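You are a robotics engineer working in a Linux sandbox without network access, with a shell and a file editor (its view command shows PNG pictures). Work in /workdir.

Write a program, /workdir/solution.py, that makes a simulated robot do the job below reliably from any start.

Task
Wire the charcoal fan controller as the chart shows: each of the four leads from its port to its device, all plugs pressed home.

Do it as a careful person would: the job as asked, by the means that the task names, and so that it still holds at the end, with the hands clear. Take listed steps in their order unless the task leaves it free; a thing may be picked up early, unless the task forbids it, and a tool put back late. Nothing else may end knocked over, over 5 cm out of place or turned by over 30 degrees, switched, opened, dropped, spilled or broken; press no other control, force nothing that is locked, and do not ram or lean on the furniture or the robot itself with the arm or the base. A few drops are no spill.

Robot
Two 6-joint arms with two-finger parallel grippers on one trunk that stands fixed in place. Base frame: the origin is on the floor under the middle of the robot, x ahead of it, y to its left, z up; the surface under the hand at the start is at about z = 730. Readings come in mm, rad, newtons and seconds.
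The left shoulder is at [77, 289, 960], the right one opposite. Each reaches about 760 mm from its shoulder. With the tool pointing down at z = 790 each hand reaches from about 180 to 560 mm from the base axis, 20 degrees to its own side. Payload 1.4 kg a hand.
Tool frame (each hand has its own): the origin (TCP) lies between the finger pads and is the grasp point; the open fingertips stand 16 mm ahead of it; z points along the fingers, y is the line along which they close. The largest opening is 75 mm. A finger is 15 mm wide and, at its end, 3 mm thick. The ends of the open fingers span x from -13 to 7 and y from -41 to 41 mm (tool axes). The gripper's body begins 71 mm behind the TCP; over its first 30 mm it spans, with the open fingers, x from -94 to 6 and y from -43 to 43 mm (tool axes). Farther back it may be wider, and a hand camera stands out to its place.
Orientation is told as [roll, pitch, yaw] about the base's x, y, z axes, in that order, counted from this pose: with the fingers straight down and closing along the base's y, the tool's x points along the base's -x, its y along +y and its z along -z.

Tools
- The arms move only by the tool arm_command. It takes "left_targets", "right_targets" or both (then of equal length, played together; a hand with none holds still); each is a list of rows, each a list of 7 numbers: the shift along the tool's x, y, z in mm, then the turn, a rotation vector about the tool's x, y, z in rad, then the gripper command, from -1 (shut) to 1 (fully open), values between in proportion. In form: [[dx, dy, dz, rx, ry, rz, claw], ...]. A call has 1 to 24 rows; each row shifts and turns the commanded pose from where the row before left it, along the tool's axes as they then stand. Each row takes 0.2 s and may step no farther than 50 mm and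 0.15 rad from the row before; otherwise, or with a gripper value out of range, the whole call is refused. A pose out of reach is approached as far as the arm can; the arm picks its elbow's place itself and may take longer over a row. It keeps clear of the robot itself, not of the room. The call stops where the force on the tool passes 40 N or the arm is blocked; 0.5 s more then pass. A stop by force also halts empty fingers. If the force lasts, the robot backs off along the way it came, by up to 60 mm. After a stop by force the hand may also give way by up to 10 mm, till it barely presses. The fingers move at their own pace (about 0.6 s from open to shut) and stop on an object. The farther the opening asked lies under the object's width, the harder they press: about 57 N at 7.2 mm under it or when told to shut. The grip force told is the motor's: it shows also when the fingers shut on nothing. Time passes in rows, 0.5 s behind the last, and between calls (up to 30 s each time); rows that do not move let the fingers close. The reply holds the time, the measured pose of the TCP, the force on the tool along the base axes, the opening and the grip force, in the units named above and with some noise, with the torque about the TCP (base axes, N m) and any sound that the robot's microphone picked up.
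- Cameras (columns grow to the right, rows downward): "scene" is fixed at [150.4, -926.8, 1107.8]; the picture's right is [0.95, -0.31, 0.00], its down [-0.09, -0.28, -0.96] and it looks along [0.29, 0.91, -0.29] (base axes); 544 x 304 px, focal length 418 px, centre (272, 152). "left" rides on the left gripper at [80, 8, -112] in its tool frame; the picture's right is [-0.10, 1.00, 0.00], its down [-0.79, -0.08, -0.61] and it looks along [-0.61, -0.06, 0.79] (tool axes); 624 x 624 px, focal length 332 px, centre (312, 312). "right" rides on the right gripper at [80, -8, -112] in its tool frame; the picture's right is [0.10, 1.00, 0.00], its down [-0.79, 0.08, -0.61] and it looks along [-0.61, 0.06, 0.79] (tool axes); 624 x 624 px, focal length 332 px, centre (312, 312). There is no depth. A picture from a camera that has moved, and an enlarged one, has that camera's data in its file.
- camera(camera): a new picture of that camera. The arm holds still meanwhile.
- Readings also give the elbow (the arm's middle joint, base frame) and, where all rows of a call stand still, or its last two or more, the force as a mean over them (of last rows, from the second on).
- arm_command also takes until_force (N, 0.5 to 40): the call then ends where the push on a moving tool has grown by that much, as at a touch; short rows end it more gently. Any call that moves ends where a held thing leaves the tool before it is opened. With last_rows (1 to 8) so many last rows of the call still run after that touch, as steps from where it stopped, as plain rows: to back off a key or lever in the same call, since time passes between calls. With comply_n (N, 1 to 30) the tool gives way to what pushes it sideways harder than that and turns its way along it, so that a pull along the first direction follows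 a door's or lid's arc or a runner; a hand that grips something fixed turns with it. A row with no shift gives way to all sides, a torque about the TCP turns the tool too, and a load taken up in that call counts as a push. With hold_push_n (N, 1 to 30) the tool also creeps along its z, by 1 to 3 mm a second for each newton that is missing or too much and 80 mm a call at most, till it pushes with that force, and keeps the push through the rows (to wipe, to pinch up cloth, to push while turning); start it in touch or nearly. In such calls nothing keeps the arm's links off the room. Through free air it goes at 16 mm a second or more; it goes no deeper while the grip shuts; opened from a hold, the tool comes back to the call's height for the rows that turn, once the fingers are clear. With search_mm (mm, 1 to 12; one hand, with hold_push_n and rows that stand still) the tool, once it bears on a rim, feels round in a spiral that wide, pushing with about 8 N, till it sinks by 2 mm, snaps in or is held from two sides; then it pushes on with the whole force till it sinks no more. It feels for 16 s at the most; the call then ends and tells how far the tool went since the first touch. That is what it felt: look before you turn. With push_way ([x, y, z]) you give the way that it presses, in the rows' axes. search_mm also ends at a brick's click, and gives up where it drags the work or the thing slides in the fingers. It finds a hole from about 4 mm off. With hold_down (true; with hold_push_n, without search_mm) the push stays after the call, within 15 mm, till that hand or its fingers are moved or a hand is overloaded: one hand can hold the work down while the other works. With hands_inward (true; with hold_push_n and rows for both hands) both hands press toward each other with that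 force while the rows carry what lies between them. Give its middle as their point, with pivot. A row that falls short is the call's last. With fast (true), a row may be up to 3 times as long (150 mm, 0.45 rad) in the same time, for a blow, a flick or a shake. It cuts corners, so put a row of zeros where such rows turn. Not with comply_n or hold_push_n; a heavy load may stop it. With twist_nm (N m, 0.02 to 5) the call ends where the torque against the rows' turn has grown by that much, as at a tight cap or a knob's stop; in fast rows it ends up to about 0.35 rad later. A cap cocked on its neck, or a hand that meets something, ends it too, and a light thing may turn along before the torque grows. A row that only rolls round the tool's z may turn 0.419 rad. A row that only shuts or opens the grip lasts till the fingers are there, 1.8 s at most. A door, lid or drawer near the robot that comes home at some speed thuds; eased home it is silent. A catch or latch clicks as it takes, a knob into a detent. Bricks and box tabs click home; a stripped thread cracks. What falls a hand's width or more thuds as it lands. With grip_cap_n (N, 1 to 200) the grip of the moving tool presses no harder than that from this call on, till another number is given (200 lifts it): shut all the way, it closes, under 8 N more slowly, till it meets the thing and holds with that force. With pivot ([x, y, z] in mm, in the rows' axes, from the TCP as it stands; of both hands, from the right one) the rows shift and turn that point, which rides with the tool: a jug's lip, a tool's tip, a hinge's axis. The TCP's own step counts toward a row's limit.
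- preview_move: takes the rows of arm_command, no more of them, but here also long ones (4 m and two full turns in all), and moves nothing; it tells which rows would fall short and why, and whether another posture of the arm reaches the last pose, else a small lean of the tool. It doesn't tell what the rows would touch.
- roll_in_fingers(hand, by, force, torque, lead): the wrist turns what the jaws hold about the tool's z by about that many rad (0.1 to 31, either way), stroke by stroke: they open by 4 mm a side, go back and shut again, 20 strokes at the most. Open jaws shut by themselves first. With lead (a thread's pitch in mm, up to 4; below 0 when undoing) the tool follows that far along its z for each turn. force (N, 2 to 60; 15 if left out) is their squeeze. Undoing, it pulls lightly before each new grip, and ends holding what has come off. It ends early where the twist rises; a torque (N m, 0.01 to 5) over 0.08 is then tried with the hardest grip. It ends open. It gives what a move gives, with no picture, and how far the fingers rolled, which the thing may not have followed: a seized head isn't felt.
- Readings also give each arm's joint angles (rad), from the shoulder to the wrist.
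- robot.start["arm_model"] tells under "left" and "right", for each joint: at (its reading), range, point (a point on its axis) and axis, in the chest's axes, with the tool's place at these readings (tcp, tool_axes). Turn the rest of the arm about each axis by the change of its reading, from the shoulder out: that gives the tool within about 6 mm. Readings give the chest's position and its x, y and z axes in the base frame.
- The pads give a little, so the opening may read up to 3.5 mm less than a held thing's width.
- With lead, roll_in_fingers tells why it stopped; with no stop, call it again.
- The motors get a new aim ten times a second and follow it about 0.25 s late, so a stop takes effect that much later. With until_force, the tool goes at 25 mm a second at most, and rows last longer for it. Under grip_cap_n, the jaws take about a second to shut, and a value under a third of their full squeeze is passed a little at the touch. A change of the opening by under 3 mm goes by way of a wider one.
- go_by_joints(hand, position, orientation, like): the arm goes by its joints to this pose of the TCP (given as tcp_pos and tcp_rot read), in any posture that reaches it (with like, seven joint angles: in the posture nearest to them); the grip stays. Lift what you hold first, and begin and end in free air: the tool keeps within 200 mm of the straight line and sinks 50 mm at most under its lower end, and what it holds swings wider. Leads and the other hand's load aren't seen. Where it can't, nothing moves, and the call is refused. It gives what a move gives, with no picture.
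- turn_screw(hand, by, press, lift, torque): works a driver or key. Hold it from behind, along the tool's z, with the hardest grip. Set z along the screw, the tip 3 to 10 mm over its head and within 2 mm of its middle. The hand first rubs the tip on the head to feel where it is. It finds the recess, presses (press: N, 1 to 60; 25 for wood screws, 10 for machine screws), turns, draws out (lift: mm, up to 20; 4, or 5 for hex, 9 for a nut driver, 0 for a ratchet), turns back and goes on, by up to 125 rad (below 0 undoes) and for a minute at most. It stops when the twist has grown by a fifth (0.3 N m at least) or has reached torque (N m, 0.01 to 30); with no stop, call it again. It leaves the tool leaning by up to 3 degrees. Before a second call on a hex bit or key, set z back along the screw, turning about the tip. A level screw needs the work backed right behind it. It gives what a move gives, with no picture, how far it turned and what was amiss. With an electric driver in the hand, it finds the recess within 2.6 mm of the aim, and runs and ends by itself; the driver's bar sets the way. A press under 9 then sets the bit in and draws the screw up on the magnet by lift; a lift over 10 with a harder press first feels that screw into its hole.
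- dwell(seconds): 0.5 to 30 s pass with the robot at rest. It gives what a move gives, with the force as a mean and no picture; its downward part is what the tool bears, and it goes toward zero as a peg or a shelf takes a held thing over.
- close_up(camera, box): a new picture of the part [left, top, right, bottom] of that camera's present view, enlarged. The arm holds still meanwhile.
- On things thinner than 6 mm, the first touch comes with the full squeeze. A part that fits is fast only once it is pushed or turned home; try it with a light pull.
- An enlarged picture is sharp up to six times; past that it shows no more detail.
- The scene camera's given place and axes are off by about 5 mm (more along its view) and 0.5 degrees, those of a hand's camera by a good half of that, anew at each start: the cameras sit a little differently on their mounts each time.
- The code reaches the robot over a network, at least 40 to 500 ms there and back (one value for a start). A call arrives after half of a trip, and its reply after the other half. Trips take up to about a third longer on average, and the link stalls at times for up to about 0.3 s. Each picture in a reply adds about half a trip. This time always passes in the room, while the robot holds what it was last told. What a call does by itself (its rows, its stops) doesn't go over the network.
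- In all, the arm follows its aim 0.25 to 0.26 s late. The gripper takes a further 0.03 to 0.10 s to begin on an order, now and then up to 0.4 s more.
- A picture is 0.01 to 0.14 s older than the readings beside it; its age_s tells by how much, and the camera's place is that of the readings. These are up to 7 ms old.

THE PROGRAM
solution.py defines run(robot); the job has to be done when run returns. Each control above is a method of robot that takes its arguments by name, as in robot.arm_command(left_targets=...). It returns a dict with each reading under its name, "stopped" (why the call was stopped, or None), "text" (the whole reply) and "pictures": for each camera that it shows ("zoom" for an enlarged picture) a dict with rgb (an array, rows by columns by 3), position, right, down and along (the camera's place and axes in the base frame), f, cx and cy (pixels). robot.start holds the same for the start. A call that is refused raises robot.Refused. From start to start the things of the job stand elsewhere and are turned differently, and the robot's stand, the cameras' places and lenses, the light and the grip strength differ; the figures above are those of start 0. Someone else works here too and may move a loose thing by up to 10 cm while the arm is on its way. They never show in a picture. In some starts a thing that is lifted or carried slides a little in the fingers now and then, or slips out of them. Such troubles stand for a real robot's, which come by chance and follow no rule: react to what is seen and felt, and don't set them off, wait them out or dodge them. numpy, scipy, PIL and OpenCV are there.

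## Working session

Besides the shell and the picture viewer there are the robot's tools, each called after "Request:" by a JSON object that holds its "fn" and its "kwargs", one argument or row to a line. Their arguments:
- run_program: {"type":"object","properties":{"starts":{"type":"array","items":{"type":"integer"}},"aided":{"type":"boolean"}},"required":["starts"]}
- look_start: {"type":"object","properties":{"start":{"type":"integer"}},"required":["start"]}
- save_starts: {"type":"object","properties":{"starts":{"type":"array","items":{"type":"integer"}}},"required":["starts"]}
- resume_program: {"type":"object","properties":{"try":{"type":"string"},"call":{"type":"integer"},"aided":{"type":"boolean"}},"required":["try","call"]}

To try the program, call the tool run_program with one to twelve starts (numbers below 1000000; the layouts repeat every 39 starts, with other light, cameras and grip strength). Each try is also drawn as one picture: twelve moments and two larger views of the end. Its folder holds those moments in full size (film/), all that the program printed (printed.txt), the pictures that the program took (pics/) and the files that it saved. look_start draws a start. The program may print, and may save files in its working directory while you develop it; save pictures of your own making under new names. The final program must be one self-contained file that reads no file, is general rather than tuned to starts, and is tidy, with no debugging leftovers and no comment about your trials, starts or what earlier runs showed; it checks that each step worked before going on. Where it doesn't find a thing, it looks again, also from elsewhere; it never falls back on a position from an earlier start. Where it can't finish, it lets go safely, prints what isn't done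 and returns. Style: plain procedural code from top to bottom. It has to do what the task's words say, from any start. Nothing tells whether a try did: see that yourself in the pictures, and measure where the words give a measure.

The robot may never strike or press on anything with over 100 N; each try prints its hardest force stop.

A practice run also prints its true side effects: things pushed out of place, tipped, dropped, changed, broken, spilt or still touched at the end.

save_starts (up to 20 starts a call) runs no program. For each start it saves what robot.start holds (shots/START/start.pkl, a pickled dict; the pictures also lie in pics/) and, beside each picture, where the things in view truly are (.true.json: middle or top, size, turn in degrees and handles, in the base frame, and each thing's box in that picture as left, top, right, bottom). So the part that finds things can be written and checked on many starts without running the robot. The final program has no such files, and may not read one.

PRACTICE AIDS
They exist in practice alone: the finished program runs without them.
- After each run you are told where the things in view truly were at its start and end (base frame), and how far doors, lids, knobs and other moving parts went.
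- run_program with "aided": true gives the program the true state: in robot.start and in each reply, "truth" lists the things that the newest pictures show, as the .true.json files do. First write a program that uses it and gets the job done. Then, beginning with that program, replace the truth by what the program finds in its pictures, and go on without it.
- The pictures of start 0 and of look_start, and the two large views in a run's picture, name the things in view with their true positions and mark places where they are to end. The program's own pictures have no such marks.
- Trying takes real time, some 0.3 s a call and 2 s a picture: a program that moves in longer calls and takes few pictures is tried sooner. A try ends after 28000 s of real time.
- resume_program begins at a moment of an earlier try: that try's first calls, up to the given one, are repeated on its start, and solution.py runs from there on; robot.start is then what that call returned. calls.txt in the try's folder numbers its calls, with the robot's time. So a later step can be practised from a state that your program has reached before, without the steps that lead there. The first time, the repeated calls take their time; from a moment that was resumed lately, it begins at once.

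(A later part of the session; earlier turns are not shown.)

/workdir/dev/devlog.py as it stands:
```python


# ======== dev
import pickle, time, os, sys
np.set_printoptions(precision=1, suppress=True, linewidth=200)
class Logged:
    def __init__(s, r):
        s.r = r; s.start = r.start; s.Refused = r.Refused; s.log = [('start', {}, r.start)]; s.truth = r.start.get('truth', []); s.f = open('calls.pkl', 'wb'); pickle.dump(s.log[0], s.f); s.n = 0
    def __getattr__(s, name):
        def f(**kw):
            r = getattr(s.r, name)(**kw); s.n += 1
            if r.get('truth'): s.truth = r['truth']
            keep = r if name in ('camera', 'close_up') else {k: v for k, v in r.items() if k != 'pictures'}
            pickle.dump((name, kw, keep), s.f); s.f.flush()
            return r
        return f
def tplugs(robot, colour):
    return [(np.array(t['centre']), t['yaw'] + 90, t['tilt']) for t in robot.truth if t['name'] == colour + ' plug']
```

Request:
{"fn": "run_program", "kwargs": {
  "starts": [0],
  "aided": true
}}

```text
start 0: the program ran to its end; ended at 211 s after 164 calls; force stops 0; side effects: none; picture: runs/018_start0/film.png
truly, at the start (base frame, mm): red lead middle [381.0, -383.0, 732.0]; red plug middle [531.0, -392.0, 736.0], turned -103.0 degrees; red plug middle [520.0, -439.0, 736.0], turned -103.0 degrees; black lead middle [347.0, 397.0, 732.0]; black plug middle [498.0, 410.0, 736.0], turned -117.0 degrees; black plug middle [476.0, 367.0, 736.0], turned -117.0 degrees; yellow lead middle [408.0, -264.0, 732.0]; yellow plug middle [532.0, -176.0, 736.0], turned -82.0 degrees; yellow plug middle [538.0, -224.0, 736.0], turned -82.0 degrees; blue lead middle [380.0, 288.0, 732.0]; blue plug middle [524.0, 323.0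, 736.0], turned -86.0 degrees; blue plug middle [527.0, 275.0, 736.0], turned -86.0 degrees; wiring chart middle [702.0, -148.0, 863.0], turned -92.0 degrees
truly, at the end (base frame, mm): red lead middle [397.0, -344.0, 735.0]; red plug middle [515.0, -406.0, 736.0], turned -90.0 degrees; red plug middle [519.0, -439.0, 736.0], turned -120.0 degrees; black lead middle [343.0, 361.0, 732.0]; black plug middle [497.0, 410.0, 736.0], turned -87.0 degrees; black plug middle [464.0, 380.0, 736.0], turned -92.0 degrees; yellow lead middle [414.0, -264.0, 737.0]; yellow plug middle [537.0, -173.0, 736.0], turned -87.0 degrees; yellow plug middle [507.0, -206.0, 743.0], turned -82.0 degrees; blue lead middle [368.0, 290.0, 733.0]; blue plug middle [497.0, 326.0, 736.0], turned -113.0 degrees; blue plug middle [524.0, 272.0, 736.0], turned -90.0 degrees; table caddy middle [392.0, 705.0, 761.0], turned -90.0 degrees
black [466.  373.4 737.2] -24 15 call 38
   table 728.3 miss [-1.7 -1.9  0.7] score 0.75
   held [-0.2 -0.  11.6] -74.9 -0.0 score 0 world tilt 89.5 -27 truth 89 -26.0 centre err [ 5.6  0.3 -1.9]
   push 1.5 swing -16.9 lean 45.7 dz -0.2
   held [-0.2 -0.  11.6] 45.7 0.0 score 0 world tilt 18.0 88 truth 89 -90.0 centre err [ -0.1  12.4 -12.7]
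   held [-0.2 -0.  11.6] 45.7 0.0 score 0 world tilt 18.0 88 truth 89 -90.0 centre err [ -0.1  12.4 -12.7]
   held [-0.2 -0.  11.6] 45.7 0.0 score 0 world tilt 17.7 179 truth 90 0.0 centre err [-10.3   2.5 -13.9]
blue [514.5 323.5 737.2] 0 15 call 64
   table 728.5 miss [-1.6 -0.7 -0.4] score 0.79
   held [-0.1 -0.  10.5] -77.0 -0.0 score 0 world tilt 90.5 4 truth 89 5.0 centre err [ 4.5 -1.   0.8]
   push 1.5 swing 5.2 lean 21.2 dz -2.9
   push 2.0 swing 2.0 lean 24.9 dz -2.5
   held [-0.1 -0.  10.5] 24.9 0.0 score 0 world tilt 2.7 -90 truth 3 254.0 centre err [-0.2 -0.5 -2.5]
   held [-1.8  0.1  9.4] 30.7 -0.3 score 0.96 world tilt 3.2 94 truth 3 254.0 centre err [-0.2 -0.2 -0.8]
   held [-1.9 -0.1  9.4] 31.5 0.2 score 1.0 world tilt 3.6 177 truth 2 -17.0 centre err [ 2.3  1.2 -2.8]
yellow [ 521.1 -230.3  737.2] 8 15 call 97
   table 729.8 miss [ 1.9  1.  -2.3] score 1.0
   table 731.8 miss [ 4.6  0.4 -1.7] score 1.0
   table 729.9 miss [-2.9  0.4 -1.2] score 1.0
   held [-1.4  0.   9.7] -77.2 0.0 score 0 world tilt 90.1 7 truth 88 8.0 centre err [-6.  -5.3  2.7]
   push 1.5 swing 2.2 lean 24.6 dz -1.9
   held [-1.4  0.   9.7] 24.6 0.0 score 0 world tilt 2.7 92 truth 14 77.0 centre err [-1.4 -4.8  1.3]
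   held [-6.1  0.3  7. ] 39.6 0.4 score 0.67 world tilt 12.4 -93 truth 14 77.0 centre err [-1.8 -5.3  6.2]
   held [-6.3  0.1  8.3] 37.4 1.3 score 0.89 world tilt 9.6 173 truth 13 -11.0 centre err [-3.6 -5.6  2.4]
red [ 514.  -391.4  737.2] -16 15 call 137
   table 730.2 miss [ 0.5  0.7 -1.4] score 1.0
   held [2.  0.  9.5] -77.1 -0.0 score 0 world tilt 91.0 -13 truth 89 -13.0 centre err [-6.5 -4.8  2.6]
   push 1.5 swing 6.8 lean 19.5 dz -3.0
   push 2.0 swing 4.3 lean 22.4 dz -3.0
   push 2.5 swing 1.1 lean 26.2 dz -2.7
   held [2.  0.  9.5] 26.2 0.0 score 0 world tilt 1.2 89 truth 12 105.0 centre err [-2.3 -5.4 -1.4]
   held [-3.7  0.1  6. ] 34.7 0.4 score 0.93 world tilt 7.3 -94 truth 12 105.0 centre err [-2.5 -3.9  4.5]
   held [-4.5  0.1  7.2] 36.4 0.4 score 0.96 world tilt 8.5 177 truth 11 17.0 centre err [-4.3 -6.3  3.2]
```

```bash
cd /workdir; ls; ls src dev runs | head -100; cat build.sh; wc -l src/*.py dev/*.py
```

```text
__pycache__
build.sh
dev
pics
runs
shots
solution.py
src
start0
view
dev:
ba.py
ba0left.pkl
ba0right.pkl
ba7left.pkl
ba7right.pkl
ba9left.pkl
ba9right.pkl
base.py
devlog.py
e1.py
e10.py
e11.py
e12.py
e13.py
e2.py
e3.py
e4.py
e5.py
e6.py
e7.py
e8.py
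e9.py
kin.py
km.py
km2.py
km3.py
lag.py
plot.py
pnp.py
pnp016.pkl
rep.py
ring.py
ring2.py
rings016.pkl
sheet.py
sheet2.py
sol.py
t1.py
t2.py
t3.py
t4.py
t5.py
t6.py
tile.py
tr.py
tri0.py
x1.py
x2.py

runs:
003_start0
004_start0
005_start0
006_start0
007_start0
008_start0
009_start0
010_start0
011_start0
012_start0
013_start0
014_start0
015_start0
015_start1
016_start0
016_start7
016_start9
017_start0
017_start1
017_start12
017_start25
018_start0

src:
a_head.py
b_kin.py
c_pic.py
d_ring.py
e_plug.py
f_hand.py
#!/bin/bash
# build.sh [tail]  -> solution.py
cd /workdir; cat src/*.py > solution.py; cp solution.py dev/sol.py
if [ -n "$1" ]; then cat dev/devlog.py dev/$1.py >> solution.py; fi
python -m py_compile solution.py
    35 src/a_head.py
   206 src/b_kin.py
    76 src/c_pic.py
   171 src/d_ring.py
   143 src/e_plug.py
   102 src/f_hand.py
    41 dev/ba.py
   108 dev/base.py
    18 dev/devlog.py
    35 dev/e1.py
    21 dev/e10.py
    15 dev/e11.py
    27 dev/e12.py
    18 dev/e13.py
    25 dev/e2.py
    14 dev/e3.py
    20 dev/e4.py
    11 dev/e5.py
    31 dev/e6.py
    11 dev/e7.py
     9 dev/e8.py
    11 dev/e9.py
    18 dev/kin.py
    39 dev/km.py
    24 dev/km2.py
    24 dev/km3.py
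    24 dev/lag.py
    16 dev/plot.py
    28 dev/pnp.py
    28 dev/rep.py
    30 dev/ring.py
    41 dev/ring2.py
    15 dev/sheet.py
    11 dev/sheet2.py
   733 dev/sol.py
    18 dev/t1.py
     9 dev/t2.py
     8 dev/t3.py
    35 dev/t4.py
    13 dev/t5.py
    16 dev/t6.py
    11 dev/tile.py
    22 dev/tr.py
    13 dev/tri0.py
    18 dev/x1.py
    36 dev/x2.py
  2378 total
```

```bash
cd /workdir; cat src/a_head.py src/b_kin.py src/c_pic.py
```

```text
"""Wire the charcoal fan controller: every lead joins the port and the device of its own colour.

The arms first calibrate themselves on the coloured rings round the sockets. Each plug is then
picked up by its rear end, swivelled between the fingers against the controller's side so that its
pin can point down, guided into its socket by the hand camera and pressed home.
Lengths are in mm; poses are 4 x 4 matrices in the base frame.
"""
import itertools
from types import SimpleNamespace

import cv2
import numpy as np
from scipy.optimize import least_squares
from scipy.spatial.transform import Rotation

COLOURS = ("red", "black", "yellow", "blue")
JOINTS = [0, 1, 3, 4, 5, 6]
UP = np.array([0.0, 0.0, 1.0])
TOOL_DOWN = np.diag([-1.0, 1.0, -1.0])
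TABLE_Z = 730.0
CONTROLLER_HEIGHT, CONTROLLER_HALF_WIDTH = 36.0, 83.0
SOCKET_Z = TABLE_Z + CONTROLLER_HEIGHT
RING_RADII = (6.4, 10.55)
FINGERTIP = np.array([6.5, 0.0, 16.0])                               # the corner that meets the table
PLUG_RADIUS = 6.2
BODY_LENGTH = dict(red=26.0, yellow=26.0, black=24.0, blue=24.0)
PIN_LENGTH = dict(red=14.0, yellow=14.0, black=12.0, blue=12.0)
MODEL_DOUBT = np.array([[8, 10, 12, 60, 60, 60],                    # joint offsets (mrad)
                        [2.5, 2.5, 2.5, 4, 4, 4],                   # camera mount (mm, mrad)
                        [30, 30, 30, 2, 2, 0.1]])                   # arm base (mm, mrad)
FRICTION_LAG = np.array([4.5, 13.0, 8.0, 6.0, 7.0, 7.0]) / 1000    # rad by which a joint trails its command
STIFFNESS = np.array([80, 80, 80, 10, 10, 10]) * 1000.0              # N mm per rad of each joint
FINGER_HULLS = (                                                    # x, distance from the pad, z
    np.array([[7, 0, 16.5], [7, 3.3, 16.5], [-6.5, 0, 16.5], [7, 7.5, -5], [-20, 0, -2], [7, 0, -5]]),
    np.array([[7, 7.5, -5], [-20, 0, -2], [7, 0, -5], [7, 22, -46], [7, 25, -64], [7, 0, -64], [-75, 0, -60]]))


# ---------------------------------------------------------------- geometry

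def unit(vector):
    return vector / np.linalg.norm(vector, axis=-1, keepdims=True)


def level(angle):
    """The level unit vector with this bearing in degrees."""
    return np.array([np.cos(np.radians(angle)), np.sin(np.radians(angle)), 0.0])


def bearing(vector):
    return np.degrees(np.arctan2(vector[1], vector[0]))


def wrap(angle):
    return (angle + 180) % 360 - 180


def turn(rotvec):
    return Rotation.from_rotvec(rotvec).as_matrix()


def frame(rotation, position):
    pose = np.zeros(np.shape(position)[:-1] + (4, 4))
    pose[..., :3, :3], pose[..., :3, 3], pose[..., 3, 3] = rotation, position, 1
    return pose


def apply(pose, points):
    return np.asarray(points, float) @ pose[:3, :3].T + pose[:3, 3]


def shifted(pose, step):
    return frame(pose[:3, :3], pose[:3, 3] + step)


def difference(pose, origin):
    """Shift and rotation vector that lead from origin to pose, in base axes."""
    rotation = pose[..., :3, :3] @ np.swapaxes(origin[..., :3, :3], -1, -2)
    return np.concatenate([pose[..., :3, 3] - origin[..., :3, 3], Rotation.from_matrix(rotation).as_rotvec()], -1)


def tool_pose(place, yaw, tilt, roll=0.0, point=(0, 0, 0)):
    """The pose that has the tool's `point` at `place`; a positive tilt swings the fingers away from the camera."""
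    rotation = Rotation.from_euler("ZYX", [yaw, -tilt, roll], degrees=True).as_matrix() @ TOOL_DOWN
    return frame(rotation, np.asarray(place, float) - rotation @ np.asarray(point, float))


# ---------------------------------------------------------------- arms

def make_arm(robot, name):
    model, start = robot.start["arm_model"][name], robot.start
    chest = frame(np.array(start["chest axes"]).T, start["chest position"])
    home = chest @ frame(Rotation.from_matrix(np.array(model["tool_axes"]).T).as_matrix(), model["tcp"])
    arm = SimpleNamespace(
        robot=robot, name=name, side=1 if name == "left" else -1, home=home,
        at=np.array(model["at"])[JOINTS], limits=np.array(model["range"])[JOINTS],
        point=apply(chest, np.array(model["point"])[JOINTS]),
        axis=unit(np.array(model["axis"])[JOINTS] @ chest[:3, :3].T),
        base=np.eye(4), offset=np.zeros(6), bias=np.zeros(6), whites=[], opening=start[name + "_opening"], claw=1.0, reply=start)
    arm.q, arm.aim = arm.at.copy(), home
    arm.told_mount = np.linalg.inv(home) @ told_camera(start["pictures"][name])
    arm.mount, arm.f = arm.told_mount, start["pictures"][name]["f"]
    return arm


def forward(arm, q):
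    pose = arm.home
    for k in range(5, -1, -1):
        rotation = turn(np.multiply.outer(q[..., k] - arm.at[k], arm.axis[k]))
        pose = frame(rotation, arm.point[k] - rotation @ arm.point[k]) @ pose
    return pose


def jacobian(arm, q):
    return difference(forward(arm, q + 1e-5 * np.eye(6)), forward(arm, q)).T / 1e-5


def inverse(arm, pose):
    """Joint angles for a pose, or None if it is out of reach."""
    q = arm.at.copy()
    for _ in range(25):
        step = np.linalg.solve(jacobian(arm, q), difference(pose, forward(arm, q)))
        q += step * min(1.0, 0.5 / (np.abs(step).max() + 1e-12))
        q[2] = max(q[2], 0.3)
        if np.abs(step).max() < 1e-6:
            return q
    return None


def calibrated(arm, q):
    """Where the tool truly is at these joint readings."""
    return arm.base @ forward(arm, q + arm.offset)


def motor_angles(arm, pose):
    """The joint readings at which the tool is truly at this pose."""
    q = inverse(arm, np.linalg.inv(arm.base) @ pose)
    if q is None:
        raise Trouble("a pose is out of reach")
    return q - arm.offset


def reachable(arm, pose, margin=0.05):
    try:
        q = motor_angles(arm, pose)
    except Trouble:
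        return False
    return bool(q[2] > 0.45 + 2 * margin and (q > arm.limits[:, 0] + margin).all()
                and (q < arm.limits[:, 1] - margin).all())


def drawn_in(arm, pose, most=90):
    """The pose, drawn toward the shoulder as little as is needed to reach it, or None."""
    inward = unit((arm.point[0] - pose[:3, 3]) * [1, 1, 0])
    return next((shifted(pose, inward * step) for step in range(0, most + 1, 15)
                 if reachable(arm, shifted(pose, inward * step))), None)


def where(arm):
    return calibrated(arm, arm.q)


def take_reply(arm, reply):
    rotation = Rotation.from_euler("xyz", reply[arm.name + "_tcp_rot"]).as_matrix() @ TOOL_DOWN
    q = inverse(arm, frame(rotation, reply[arm.name + "_tcp_pos"]))
    arm.q = np.array(reply[arm.name + "_joint angles"])[JOINTS] if q is None else q
    arm.opening, arm.reply = reply[arm.name + "_opening"], reply


def send(arm, aims, step=40.0, **options):
    """Run the motors' aim through these poses. Returns whether it got to the end without a stop."""
    rows, poses = [], [arm.aim]
    for aim in aims:
        gap = difference(aim, poses[-1])
        count = max(1, int(np.ceil(max(np.linalg.norm(gap[:3]) / step, np.linalg.norm(gap[3:]) / 0.13))))
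        for _ in range(count):
            axes = poses[-1][:3, :3]
            rows.append([*(gap[:3] @ axes / count).tolist(), *(gap[3:] @ axes / count).tolist(), arm.claw])
            poses.append(frame(turn(gap[3:] / count) @ axes, poses[-1][:3, 3] + gap[:3] / count))
    for first in range(0, len(rows), 24):
        take_reply(arm, arm.robot.arm_command(**{arm.name + "_targets": rows[first:first + 24]}, **options))
        arm.aim = poses[min(first + 24, len(rows))]
        if arm.reply["stopped"]:
            arm.aim = forward(arm, arm.q)
            return False
    return True


def aim_for(arm, pose, force=(0, 0, 0), point=(0, 0, 0)):
    """The motors' aim that holds the tool at this pose while its `point` pushes with this force."""
    q = motor_angles(arm, pose)
    wrench = np.r_[force, np.cross(pose[:3, :3] @ point, force)]
    return forward(arm, q + arm.bias + jacobian(arm, q).T @ wrench / STIFFNESS)


def move(arm, *poses, **options):
    """Go through calibrated poses along straight lines."""
    if not send(arm, [aim_for(arm, pose) for pose in poses], **options):
        raise Trouble("the arm was stopped: " + arm.reply["stopped"])


def step_to(arm, pose, step=15.0):
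    """A short move that allows for the joints' friction and learns from where it ends."""
    goal = motor_angles(arm, pose)
    gap = goal - arm.q
    send(arm, [forward(arm, goal + arm.bias + FRICTION_LAG * np.clip(gap / 0.002, -1, 1))], step)
    return (np.abs(gap) > 0.002) * (goal - arm.q)


def settle(arm, pose, tolerance=1.0, point=(0, 0, 0), tries=4):
    """Bring the tool's `point` to its place at this pose, in free air."""
    for _ in range(tries):
        arm.bias = arm.bias + 0.6 * step_to(arm, pose)
        if np.linalg.norm(apply(where(arm), point) - apply(pose, point)) < tolerance:
            break


def renew_aim(arm):
    """After the robot has moved the aim by itself, set it to a known pose again."""
    aim = forward(arm, arm.q)
    try:
        take_reply(arm, arm.robot.go_by_joints(
            hand=arm.name, position=aim[:3, 3].tolist(), like=list(arm.reply[arm.name + "_joint angles"]),
            orientation=Rotation.from_matrix(aim[:3, :3] @ TOOL_DOWN).as_euler("xyz").tolist()))
        arm.aim, arm.bias = aim, np.zeros(6)
    except arm.robot.Refused:
        pass


def set_grip(arm, opening, force=200):
    arm.claw = float(np.clip(opening / 37.5 - 1, -1, 1))
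    send(arm, [arm.aim], grip_cap_n=force)


def park(arm):
    here = where(arm)
    move(arm, shifted(here, UP * max(0, 900 - here[2, 3])) if here[2, 3] < 890 else here,
         tool_pose([290, arm.side * 400, 990], 0, 0))


class Trouble(Exception):
    """A step did not work and has to be begun again."""


# ---------------------------------------------------------------- pictures

def told_camera(picture):
    axes = Rotation.from_matrix(np.array([picture["right"], picture["down"], picture["along"]]).T)
    return frame(axes.as_matrix(), picture["position"])


def shoot(arm, box=None):
    """A picture of the hand camera, or of a part of its view, with the calibrated poses of camera and tool."""
    if box is None:
        picture = arm.robot.camera(camera=arm.name)["pictures"][arm.name]
    else:
        picture = arm.robot.close_up(camera=arm.name, box=[int(edge) for edge in box])["pictures"]["zoom"]
    q = inverse(arm, told_camera(picture) @ np.linalg.inv(arm.told_mount))
    view = SimpleNamespace(arm=arm, q=arm.q if q is None else q, opening=arm.opening, f=picture["f"],
                           rgb=picture["rgb"].astype(np.float32),
                           centre=np.array([picture["cx"], picture["cy"]]) - 0.5)
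    place_view(view)
    return view


def place_view(view):
    view.tool = calibrated(view.arm, view.q)
    view.camera = view.tool @ view.arm.mount


def project(view, points):
    local = (np.asarray(points, float) - view.camera[:3, 3]) @ view.camera[:3, :3]
    return view.centre + view.f * local[..., :2] / np.maximum(local[..., 2:], 1.0)


def rays(view, pixels):
    flat = (np.asarray(pixels, float) - view.centre) / view.f
    return unit(np.concatenate([flat, np.ones_like(flat[..., :1])], -1) @ view.camera[:3, :3].T)


def at_height(view, pixels, height):
    ray = rays(view, pixels)
    return view.camera[:3, 3] + ray * (height - view.camera[2, 3]) / ray[..., 2:]


def sample(view, image, points):
    """The image's values at a two-dimensional array of points in space; zero outside the picture."""
    pixels = project(view, points).astype(np.float32)
    return cv2.remap(image, pixels[..., 0], pixels[..., 1], cv2.INTER_LINEAR)


def clear_of_hand(view, margin=1.5):
    """1 where the picture shows the room, 0 where it shows the hand itself."""
    mask = np.ones(view.rgb.shape[:2], np.float32)
    hulls = [hull * [1, sign, 1] + [0, sign * view.opening / 2, 0] for hull in FINGER_HULLS for sign in (1, -1)]
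    hulls.append(np.array([[x, y, z] for x in (8, -90) for y in (-150, 150) for z in (-58, -100)]))
    for hull in hulls:
        outline = cv2.convexHull(project(view, apply(view.tool, hull)).astype(np.float32))
        cv2.fillConvexPoly(mask, np.round(outline).astype(np.int32), 0)
    size = 2 * int(round(margin * view.f / 140)) + 1
    return cv2.erode(mask, np.ones((size, size), np.uint8))


def grid(low, high, height, pitch=1.0):
    x, y = np.meshgrid(np.arange(low[0], high[0], pitch), np.arange(low[1], high[1], pitch), indexing="ij")
    return np.stack([x, y, np.full_like(x, height)], -1)


def view_pose(target, yaw, tilt, roll, distance):
    """A pose from which the hand camera has the target in the part of its view that the fingers leave free."""
    return tool_pose(target, yaw, tilt, roll, point=np.array([80, 0, -112]) + distance * np.array([-0.33, 0, 0.94]))


def shoot_at(arm, place, span):
    """An enlarged picture round a place, `span` pixels of the whole view wide."""
    camera = SimpleNamespace(camera=where(arm) @ arm.mount, f=arm.f, centre=np.array([312, 312]))
    corner = np.clip(project(camera, place) - span / 2, 0, 624 - span)
    return shoot(arm, [*corner, *(corner + span)])
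```

```bash
cd /workdir; cat src/d_ring.py src/e_plug.py
```

```text
# ---------------------------------------------------------------- sockets and calibration

def band(inner, outer):
    span = np.arange(-np.ceil(outer) - 1, np.ceil(outer) + 2)
    radius = np.hypot(span[:, None], span)
    kernel = np.clip(radius - inner + 0.5, 0, 1) * np.clip(outer - radius + 0.5, 0, 1)
    return (kernel / kernel.sum()).astype(np.float32)


def name_colour(ring, ground):
    red, green, _ = ring / (ground + 1)
    if ring[2] > 1.25 * ring[0]:
        return "blue"
    if green > 0.67:
        return "yellow"
    return "red" if red > 1.4 * green else "black"


def trace_ring(view, centre):
    """Fit a level ring to its inner and outer edge; `share` tells how much of the edges was found."""
    angles = np.linspace(0, 2 * np.pi, 48, endpoint=False)
    spokes = np.stack([np.cos(angles), np.sin(angles), 0 * angles], -1)
    radii, scale, each = np.arange(0, 16, 0.25), 1.0, np.arange(len(angles))
    terms = np.c_[np.tile(np.c_[spokes[:, :2], np.cos(2 * angles), np.sin(2 * angles)], (2, 1)),
                  np.repeat(np.eye(2), len(angles), 0)]
    for _ in range(3):
        polar = sample(view, view.rgb, centre + spokes[:, None] * radii[:, None] * scale)
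        profile = np.median(polar, 0)
        colour, ground = profile[(radii > 7.6) & (radii < 9.4)].mean(0), profile[(radii > 12.5) & (radii < 14)].mean(0)
        slope = np.gradient(cv2.GaussianBlur(polar @ (colour - ground), (0, 0), sigmaX=2, sigmaY=0.1), axis=1)
        edges = []
        for rise, low, high in ((slope, 4.0, 8.5), (-slope, 8.5, 13.5)):
            peak = np.where((radii > low) & (radii < high), rise, 0).argmax(1).clip(1, len(radii) - 2)
            before, at, after = rise[each, peak - 1], rise[each, peak], rise[each, peak + 1]
            edges.append(radii[peak] + 0.125 * np.clip((before - after) / (before - 2 * at + after - 1e-9), -2, 2))
        edges, weight = np.concatenate(edges) * scale, np.ones(2 * len(angles))
        for _ in range(6):
            fit = np.linalg.lstsq(terms * weight[:, None], edges * weight, rcond=None)[0]
            miss = edges - terms @ fit
            weight = 1 / (1 + (miss / 0.25) ** 2)
        centre = centre + [fit[0], fit[1], 0]
        scale = np.clip((fit[4] + fit[5]) / sum(RING_RADII), 0.7, 1.4)
    is_ring = abs(fit[4] / fit[5] - RING_RADII[0] / RING_RADII[1]) < 0.07
    return SimpleNamespace(centre=centre, scale=scale, colour=name_colour(colour, ground), ground=ground,
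                           share=is_ring * np.mean(np.abs(miss) < 0.4))


def find_rings(view):
    """The socket rings in a picture, each as colour and pixel."""
    points = grid((150, -400), (680, 400), SOCKET_Z)
    image = np.log(sample(view, view.rgb, points) + 12)
    score = np.zeros(points.shape[:2], np.float32)
    for scale in (0.87, 1.0, 1.15):
        inside, ring, outside = (cv2.filter2D(image, -1, band(a * scale, b * scale))
                                 for a, b in ((3.5, 5.2), (7.6, 9.8), (12.2, 13.8)))
        spread = np.maximum(cv2.filter2D(image ** 2, -1, band(7.6 * scale, 9.8 * scale)) - ring ** 2, 0).sum(-1)
        score = np.maximum(score, np.maximum(((ring - inside) * (ring - outside)).sum(-1), 0) / (spread + 0.004))
    score *= cv2.erode(sample(view, clear_of_hand(view), points), np.ones((23, 23), np.uint8))
    rings = []
    for point in points[(score > 5) & (score == cv2.dilate(score, np.ones((15, 15), np.uint8)))]:
        ring = trace_ring(view, point)
        if ring.share > 0.8:
            rings.append((ring.colour, project(view, ring.centre)))
            view.arm.whites.append(ring.ground)
    return rings


def sight_socket(view, place):
    """The socket near `place` as this close view shows it, its distance taken from the ring's size; or None."""
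    starts = [place + [x, y, 0] for x in (0, -3, 3) for y in (0, -3, 3)]
    ring = max((trace_ring(view, start) for start in starts), key=lambda ring: ring.share)
    eye = view.camera[:3, 3]
    centre = eye + (ring.centre - eye) / ring.scale
    return centre if ring.share > 0.55 and np.linalg.norm(centre - place) < 9 else None


def group_rings(views):
    """Rough places of the sockets by (colour, end): the ports are the four in a row, the devices the others."""
    seen = [[(colour, at_height(view, pixel, SOCKET_Z)) for colour, pixel in view.rings] for view in views]
    rows = []
    for rings in seen:
        for row in itertools.product(*[[place for c, place in rings if c == colour] for colour in COLOURS]):
            spread = np.linalg.svd(row - np.mean(row, 0))[1]
            if spread[0] < 110 and spread[1] < 5:
                rows.append(row)
    if not rows:
        return {}
    sockets = {(colour, "port"): place for colour, place in zip(COLOURS, np.median(rows, 0))}
    for colour in COLOURS:
        places = np.array([place for rings in seen for c, place in rings
                           if c == colour and np.linalg.norm(place - sockets[colour, "port"]) > 75])
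        if len(places):
            near = np.linalg.norm(places[:, None] - places, axis=-1) < 45
            if near.sum(1).max() >= 3:
                sockets[colour, "device"] = np.median(places[near[near.sum(1).argmax()]], 0)
    return sockets


def adjust(arms, views, sockets, gate):
    """Fit joint offsets, camera mounts and the sockets' places to all rings seen within `gate` mm of a socket."""
    keys = list(sockets)
    ports = [k for k, key in enumerate(keys) if key[1] == "port"]
    sightings = np.array([(v, k, *(pixel - view.centre) / view.f) for v, view in enumerate(views)
                          for colour, pixel in view.rings for k, key in enumerate(keys) if key[0] == colour
                          and np.linalg.norm(at_height(view, pixel, sockets[key][2]) - sockets[key]) < gate])
    view_index, key_index = sightings[:, :2].astype(int).T
    own = [np.array([view.arm is arm for view in views]) for arm in arms]
    angles = np.array([view.q for view in views])

    def use(x):
        for arm, (offset, lens, base) in zip(arms, x[:36].reshape(2, 3, 6)):
            arm.offset = offset / 1000
            arm.mount = arm.told_mount @ frame(turn(lens[3:] / 1000), lens[:3])
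            arm.base = frame(turn(base[3:] / 1000), base[:3] + arm.point[0] - turn(base[3:] / 1000) @ arm.point[0])
        return x[36:36 + 3 * len(keys)].reshape(-1, 3), x[36 + 3 * len(keys):].reshape(-1, 6)

    def misfit(x):
        places, play = use(x)
        cameras, fingertips = np.zeros((len(views), 4, 4)), []
        for arm, mine in zip(arms, own):
            tools = calibrated(arm, angles[mine] + play[mine] / 1000)
            cameras[mine] = tools @ arm.mount
            fingertips.append((tools - forward(arm, angles[mine]))[:, :3, 3].mean(0))
        cameras = cameras[view_index]
        local = np.einsum("ni,nij->nj", places[key_index] - cameras[:, :3, 3], cameras[:, :3, :3])
        miss = (local[:, :2] / local[:, 2:] - sightings[:, 2:]).ravel() / 0.0004
        return np.r_[miss / (1 + (miss / 3) ** 2) ** 0.25, (x[:36].reshape(2, 3, 6) / MODEL_DOUBT).ravel(),
                     np.ravel(fingertips) / 5, play.ravel() / 2, np.diff(places[ports, 2]) / 0.05]

    guess = np.r_[np.zeros(36), np.ravel(list(sockets.values())), np.zeros(6 * len(views))]
    places, _ = use(least_squares(misfit, guess, max_nfev=40).x)
    for view in views:
        place_view(view)
    return dict(zip(keys, places))


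def look_for_rings(arm, pose, views):
    pose = drawn_in(arm, pose)
    if pose is not None and pose[2, 3] > TABLE_Z + 110:
        move(arm, pose)
        views.append(shoot(arm))
        views[-1].rings = find_rings(views[-1])


def calibrate(arms):
    """Look at the sockets from many sides. Corrects the arms' models and returns the sockets' places."""
    views, sockets = [], {}
    for ahead, aside in ((400, 30), (400, -30), (470, 110), (470, -110), (330, 110), (330, -110)):
        arm = arms[aside < 0]
        look_for_rings(arm, view_pose([ahead, aside, SOCKET_Z], -arm.side * 15, 12, 0, 340), views)
        sockets = group_rings(views)
        if sockets:
            break
        park(arm)
    else:
        raise Trouble("the controller was not found")
    middle = np.mean([sockets[colour, "port"] for colour in COLOURS], 0) + [80, 0, 0]
    for extra in (0, 50):
        for arm in sorted(arms, key=lambda other: other is not views[-1].arm):
            for aside, yaw, tilt, roll, distance in ((110, 0, 5, -10, 330), (70, -10, 25, 10, 290),
                                                     (90, 40, 25, -12, 300), (10, 85, 15, 10, 280),
                                                     (60, 85, 0, -10, 320), (0, 40, 5, 12, 320), (100, 15, 15, 0, 260)):
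                look_for_rings(arm, view_pose(middle + [extra / 2, arm.side * aside, 0], -arm.side * yaw, tilt,
                                              arm.side * roll, distance + extra), views)
            park(arm)
        sockets = group_rings(views)
        if len(sockets) == 8:
            return adjust(arms, views, adjust(arms, views, sockets, 50), 4)
    raise Trouble("not all sockets were found")


# ---------------------------------------------------------------- seeing plugs and cables

def colour_map(view, colour):
    """How much each pixel looks like a lead of this colour, from 0 to 1."""
    rgb = (cv2.GaussianBlur(view.rgb, (0, 0), 0.6 if view.f < 600 else 1.2) + 2) / np.median(view.arm.whites, 0)
    red, green, blue = np.moveaxis(rgb / rgb.sum(-1, keepdims=True), -1, 0)
    if colour == "red":
        likeness = np.minimum(0.33 - green, red - 0.40) / 0.13
    elif colour == "yellow":
        likeness = np.minimum((green - blue - 0.13) / 0.15, (green - 0.335) / 0.04)
    elif colour == "blue":
        likeness = (blue - red) / 0.25
    else:
        likeness = np.minimum((0.58 - rgb[..., 0]) / 0.28, (0.15 - np.abs(red - blue)) / 0.09)
    return np.clip(likeness, 0, 1).astype(np.float32)


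def outline(eye, colour, rear, axis):
    """Points on the silhouettes of plugs, and the outward normals there. `rear` is the middle of the body's back."""
    length = BODY_LENGTH[colour]
    rear, axis = rear[..., None, :], axis[..., None, :]
    sight = unit(rear + axis * length / 2 - eye)
    across = unit(np.cross(axis, sight))
    onward = np.cross(sight, across)
    facing = (axis * sight).sum(-1, keepdims=True)
    rim = np.cross(across, axis) * np.sign((np.cross(across, axis) * onward).sum(-1, keepdims=True))
    points, normals = [], []
    for sign in (1, -1):
        for stations, radii in ((np.linspace(2.5, length - 1, 12), np.full(12, PLUG_RADIUS)),
                                (np.linspace(-9.5, -5, 4), np.linspace(2.6, 3.1, 4))):
            points.append(rear + axis * stations[:, None] + sign * across * radii[:, None])
            normals.append(sign * across + 0 * points[-1])
        for station, radius, way, angles in ((length, PLUG_RADIUS - 0.2, 1, np.radians([20, 32, 44, 55, 65, 80])),
                                             (0.0, 5.0, -1, np.radians([22, 35]))):
            cos, sin = np.cos(angles)[:, None], np.sin(angles)[:, None]
            points.append(rear + axis * station + radius * (sign * across * cos + way * rim * sin))
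            normals.append(unit(sign * across * cos * np.abs(facing) + way * onward * sin))
    return np.concatenate(points, -2), np.concatenate(normals, -2)


def outline_scores(view, likeness, clear, colour, rears, axes, reach):
    """For each proposed plug, how well its silhouette parts the colour from the rest, up to 1."""
    scores = []
    for first in range(0, len(rears), 8000):
        points, normals = outline(view.camera[:3, 3], colour, rears[first:first + 8000], axes[first:first + 8000])
        inner, outer = points - normals * reach, points + normals * reach
        weight = sample(view, clear, inner) * sample(view, clear, outer)
        step = sample(view, likeness, inner) - sample(view, likeness, outer)
        scores.append((step * weight).sum(1) / np.maximum(weight.sum(1), 0.7 * weight.shape[1]))
    return np.concatenate(scores)


def find_plugs(view, colour, table, low=(120, -650), high=(900, 650)):
    """Plugs of a colour that lie on the table, each as score, rear and axis."""
    likeness, clear = colour_map(view, colour), clear_of_hand(view)
    points = grid(low, high, table + PLUG_RADIUS, 1.5)
    depth = 1.5 * cv2.distanceTransform((sample(view, likeness * clear, points) > 0.5).astype(np.uint8), cv2.DIST_L2, 5)
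    widest = cv2.dilate(depth, np.ones((5, 5), np.uint8))
    middles = points[(depth > 4.4) & (depth > widest - 1.6) & (cv2.dilate(depth, np.ones((13, 13), np.uint8)) < 13)]
    if not len(middles):
        return []
    axes = np.tile([level(angle) for angle in range(0, 360, 8)], (len(middles), 1))
    rears = np.repeat(middles, 45, 0) - axes * BODY_LENGTH[colour] / 2
    scores, plugs = outline_scores(view, likeness, clear, colour, rears, axes, 1.9), []
    while scores.max() > 0.35:
        best = scores.argmax()
        plugs.append(SimpleNamespace(colour=colour, score=scores[best], rear=rears[best], axis=axes[best]))
        scores[np.repeat(np.linalg.norm(middles - middles[best // 45], axis=1) < 11, 45)] = 0
    return plugs


def fit_plug(view, likeness, clear, plug, doubts):
    """Fit a plug's silhouette to the edges in a close view. `doubts` maps rear and axis to weighted prior errors."""
    eye, rear, axis = view.camera[:3, 3], plug.rear, plug.axis
    sideways = np.linalg.svd(axis[None])[2][1:]
    rgb = cv2.GaussianBlur(view.rgb, (0, 0), 1.0)

    def placed(x):
        return plug.rear + x[:3], unit(plug.axis + x[3:] @ sideways / 20)

    x = np.zeros(5)
    for reach in (2.2, 1.2, 0.6):
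        points, normals = outline(eye, plug.colour, rear, axis)
        steps = np.arange(-reach - 0.5, reach + 0.5, 0.05)
        line = points[:, None] + normals[:, None] * steps[:, None]
        like = sample(view, likeness, line)
        slope = np.linalg.norm(np.gradient(cv2.blur(sample(view, rgb, line), (3, 1)), axis=1), axis=-1)[:, 10:-10]
        drop = np.clip(like[:, :-20] - like[:, 20:], 0, 1) * sample(view, clear, line)[:, 20:]
        peak, each = (slope * drop).argmax(1), np.arange(len(points))
        near = np.abs(np.arange(slope.shape[1]) - peak[:, None]) <= 4
        shift = (near * slope ** 3 * steps[10:-10]).sum(1) / ((near * slope ** 3).sum(1) + 1e-9)
        edges, found = unit(points + normals * shift[:, None] - eye), drop[each, peak] > 0.35

        def gaps(x):
            model = outline(eye, plug.colour, *placed(x))[0] - eye
            return ((edges * np.linalg.norm(model, axis=1, keepdims=True) - model) * normals).sum(1) * found

        def misfit(x):
            miss = gaps(x) / (0.15 * reach)
            return np.r_[miss / np.sqrt(1 + (miss / 2.5) ** 2), doubts(*placed(x))]

        x = least_squares(misfit, x, diff_step=None, x_scale=1.0, max_nfev=30).x
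        rear, axis = placed(x)
    visible = sample(view, clear, (points + normals * 0.5)[None])[0] > 0.5
    score = (found & (np.abs(gaps(x)) < 0.35)).sum() / max(visible.sum(), 0.5 * len(points))
    return SimpleNamespace(colour=plug.colour, rear=rear, axis=axis, score=score)


def sight_lying(view, plug, table):
    """The plug that lies near this one, measured in a close view, or None."""
    seen = find_plugs(view, plug.colour, table, plug.rear[:2] - 45, plug.rear[:2] + 45)
    seen = [other for other in seen if other.score > 0.5]
    if not seen:
        return None
    best = max(seen, key=lambda other: other.score - np.linalg.norm(other.rear - plug.rear) / 80)
    fitted = fit_plug(view, colour_map(view, plug.colour), clear_of_hand(view), best,
                      lambda rear, axis: [(rear[2] - table - PLUG_RADIUS) / 0.7, axis[2] / 0.02])
    return fitted if fitted.score > 0.55 else None


def sight_held(view, held, spread):
    """The plug between the fingers, in the tool's frame, or None. It is sought within `spread` degrees of `held`."""
    likeness, clear = colour_map(view, held.colour), clear_of_hand(view, 1.0)
    tries = np.array(list(itertools.product(np.arange(-6, 6.1, 1.5), (-1, 0, 1), (-3, 0, 3),
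                                            np.radians(np.arange(-spread, spread + 1, 3)))))
    rears = apply(view.tool, held.rear + tries[:, :3])
    axes = turn(tries[:, 3:] * [0, 1, 0]) @ held.axis @ view.tool[:3, :3].T
    scores = outline_scores(view, likeness, clear, held.colour, rears, axes, 1.0)
    best = (scores - 0.002 * (tries[:, :3] ** 2).sum(1)).argmax()
    to_tool = np.linalg.inv(view.tool)

    def doubts(rear, axis):
        return np.r_[(apply(to_tool, rear) - held.rear) / [2, 0.7, 2], axis @ view.tool[:3, 1] / 0.03]

    plug = fit_plug(view, likeness, clear, SimpleNamespace(colour=held.colour, rear=rears[best], axis=axes[best]), doubts)
    plug.rear, plug.axis = apply(to_tool, plug.rear), plug.axis @ view.tool[:3, :3]
    return plug if plug.score > 0.55 else None


def tip_of(plug):
    return plug.rear + plug.axis * (BODY_LENGTH[plug.colour] + PIN_LENGTH[plug.colour])
```

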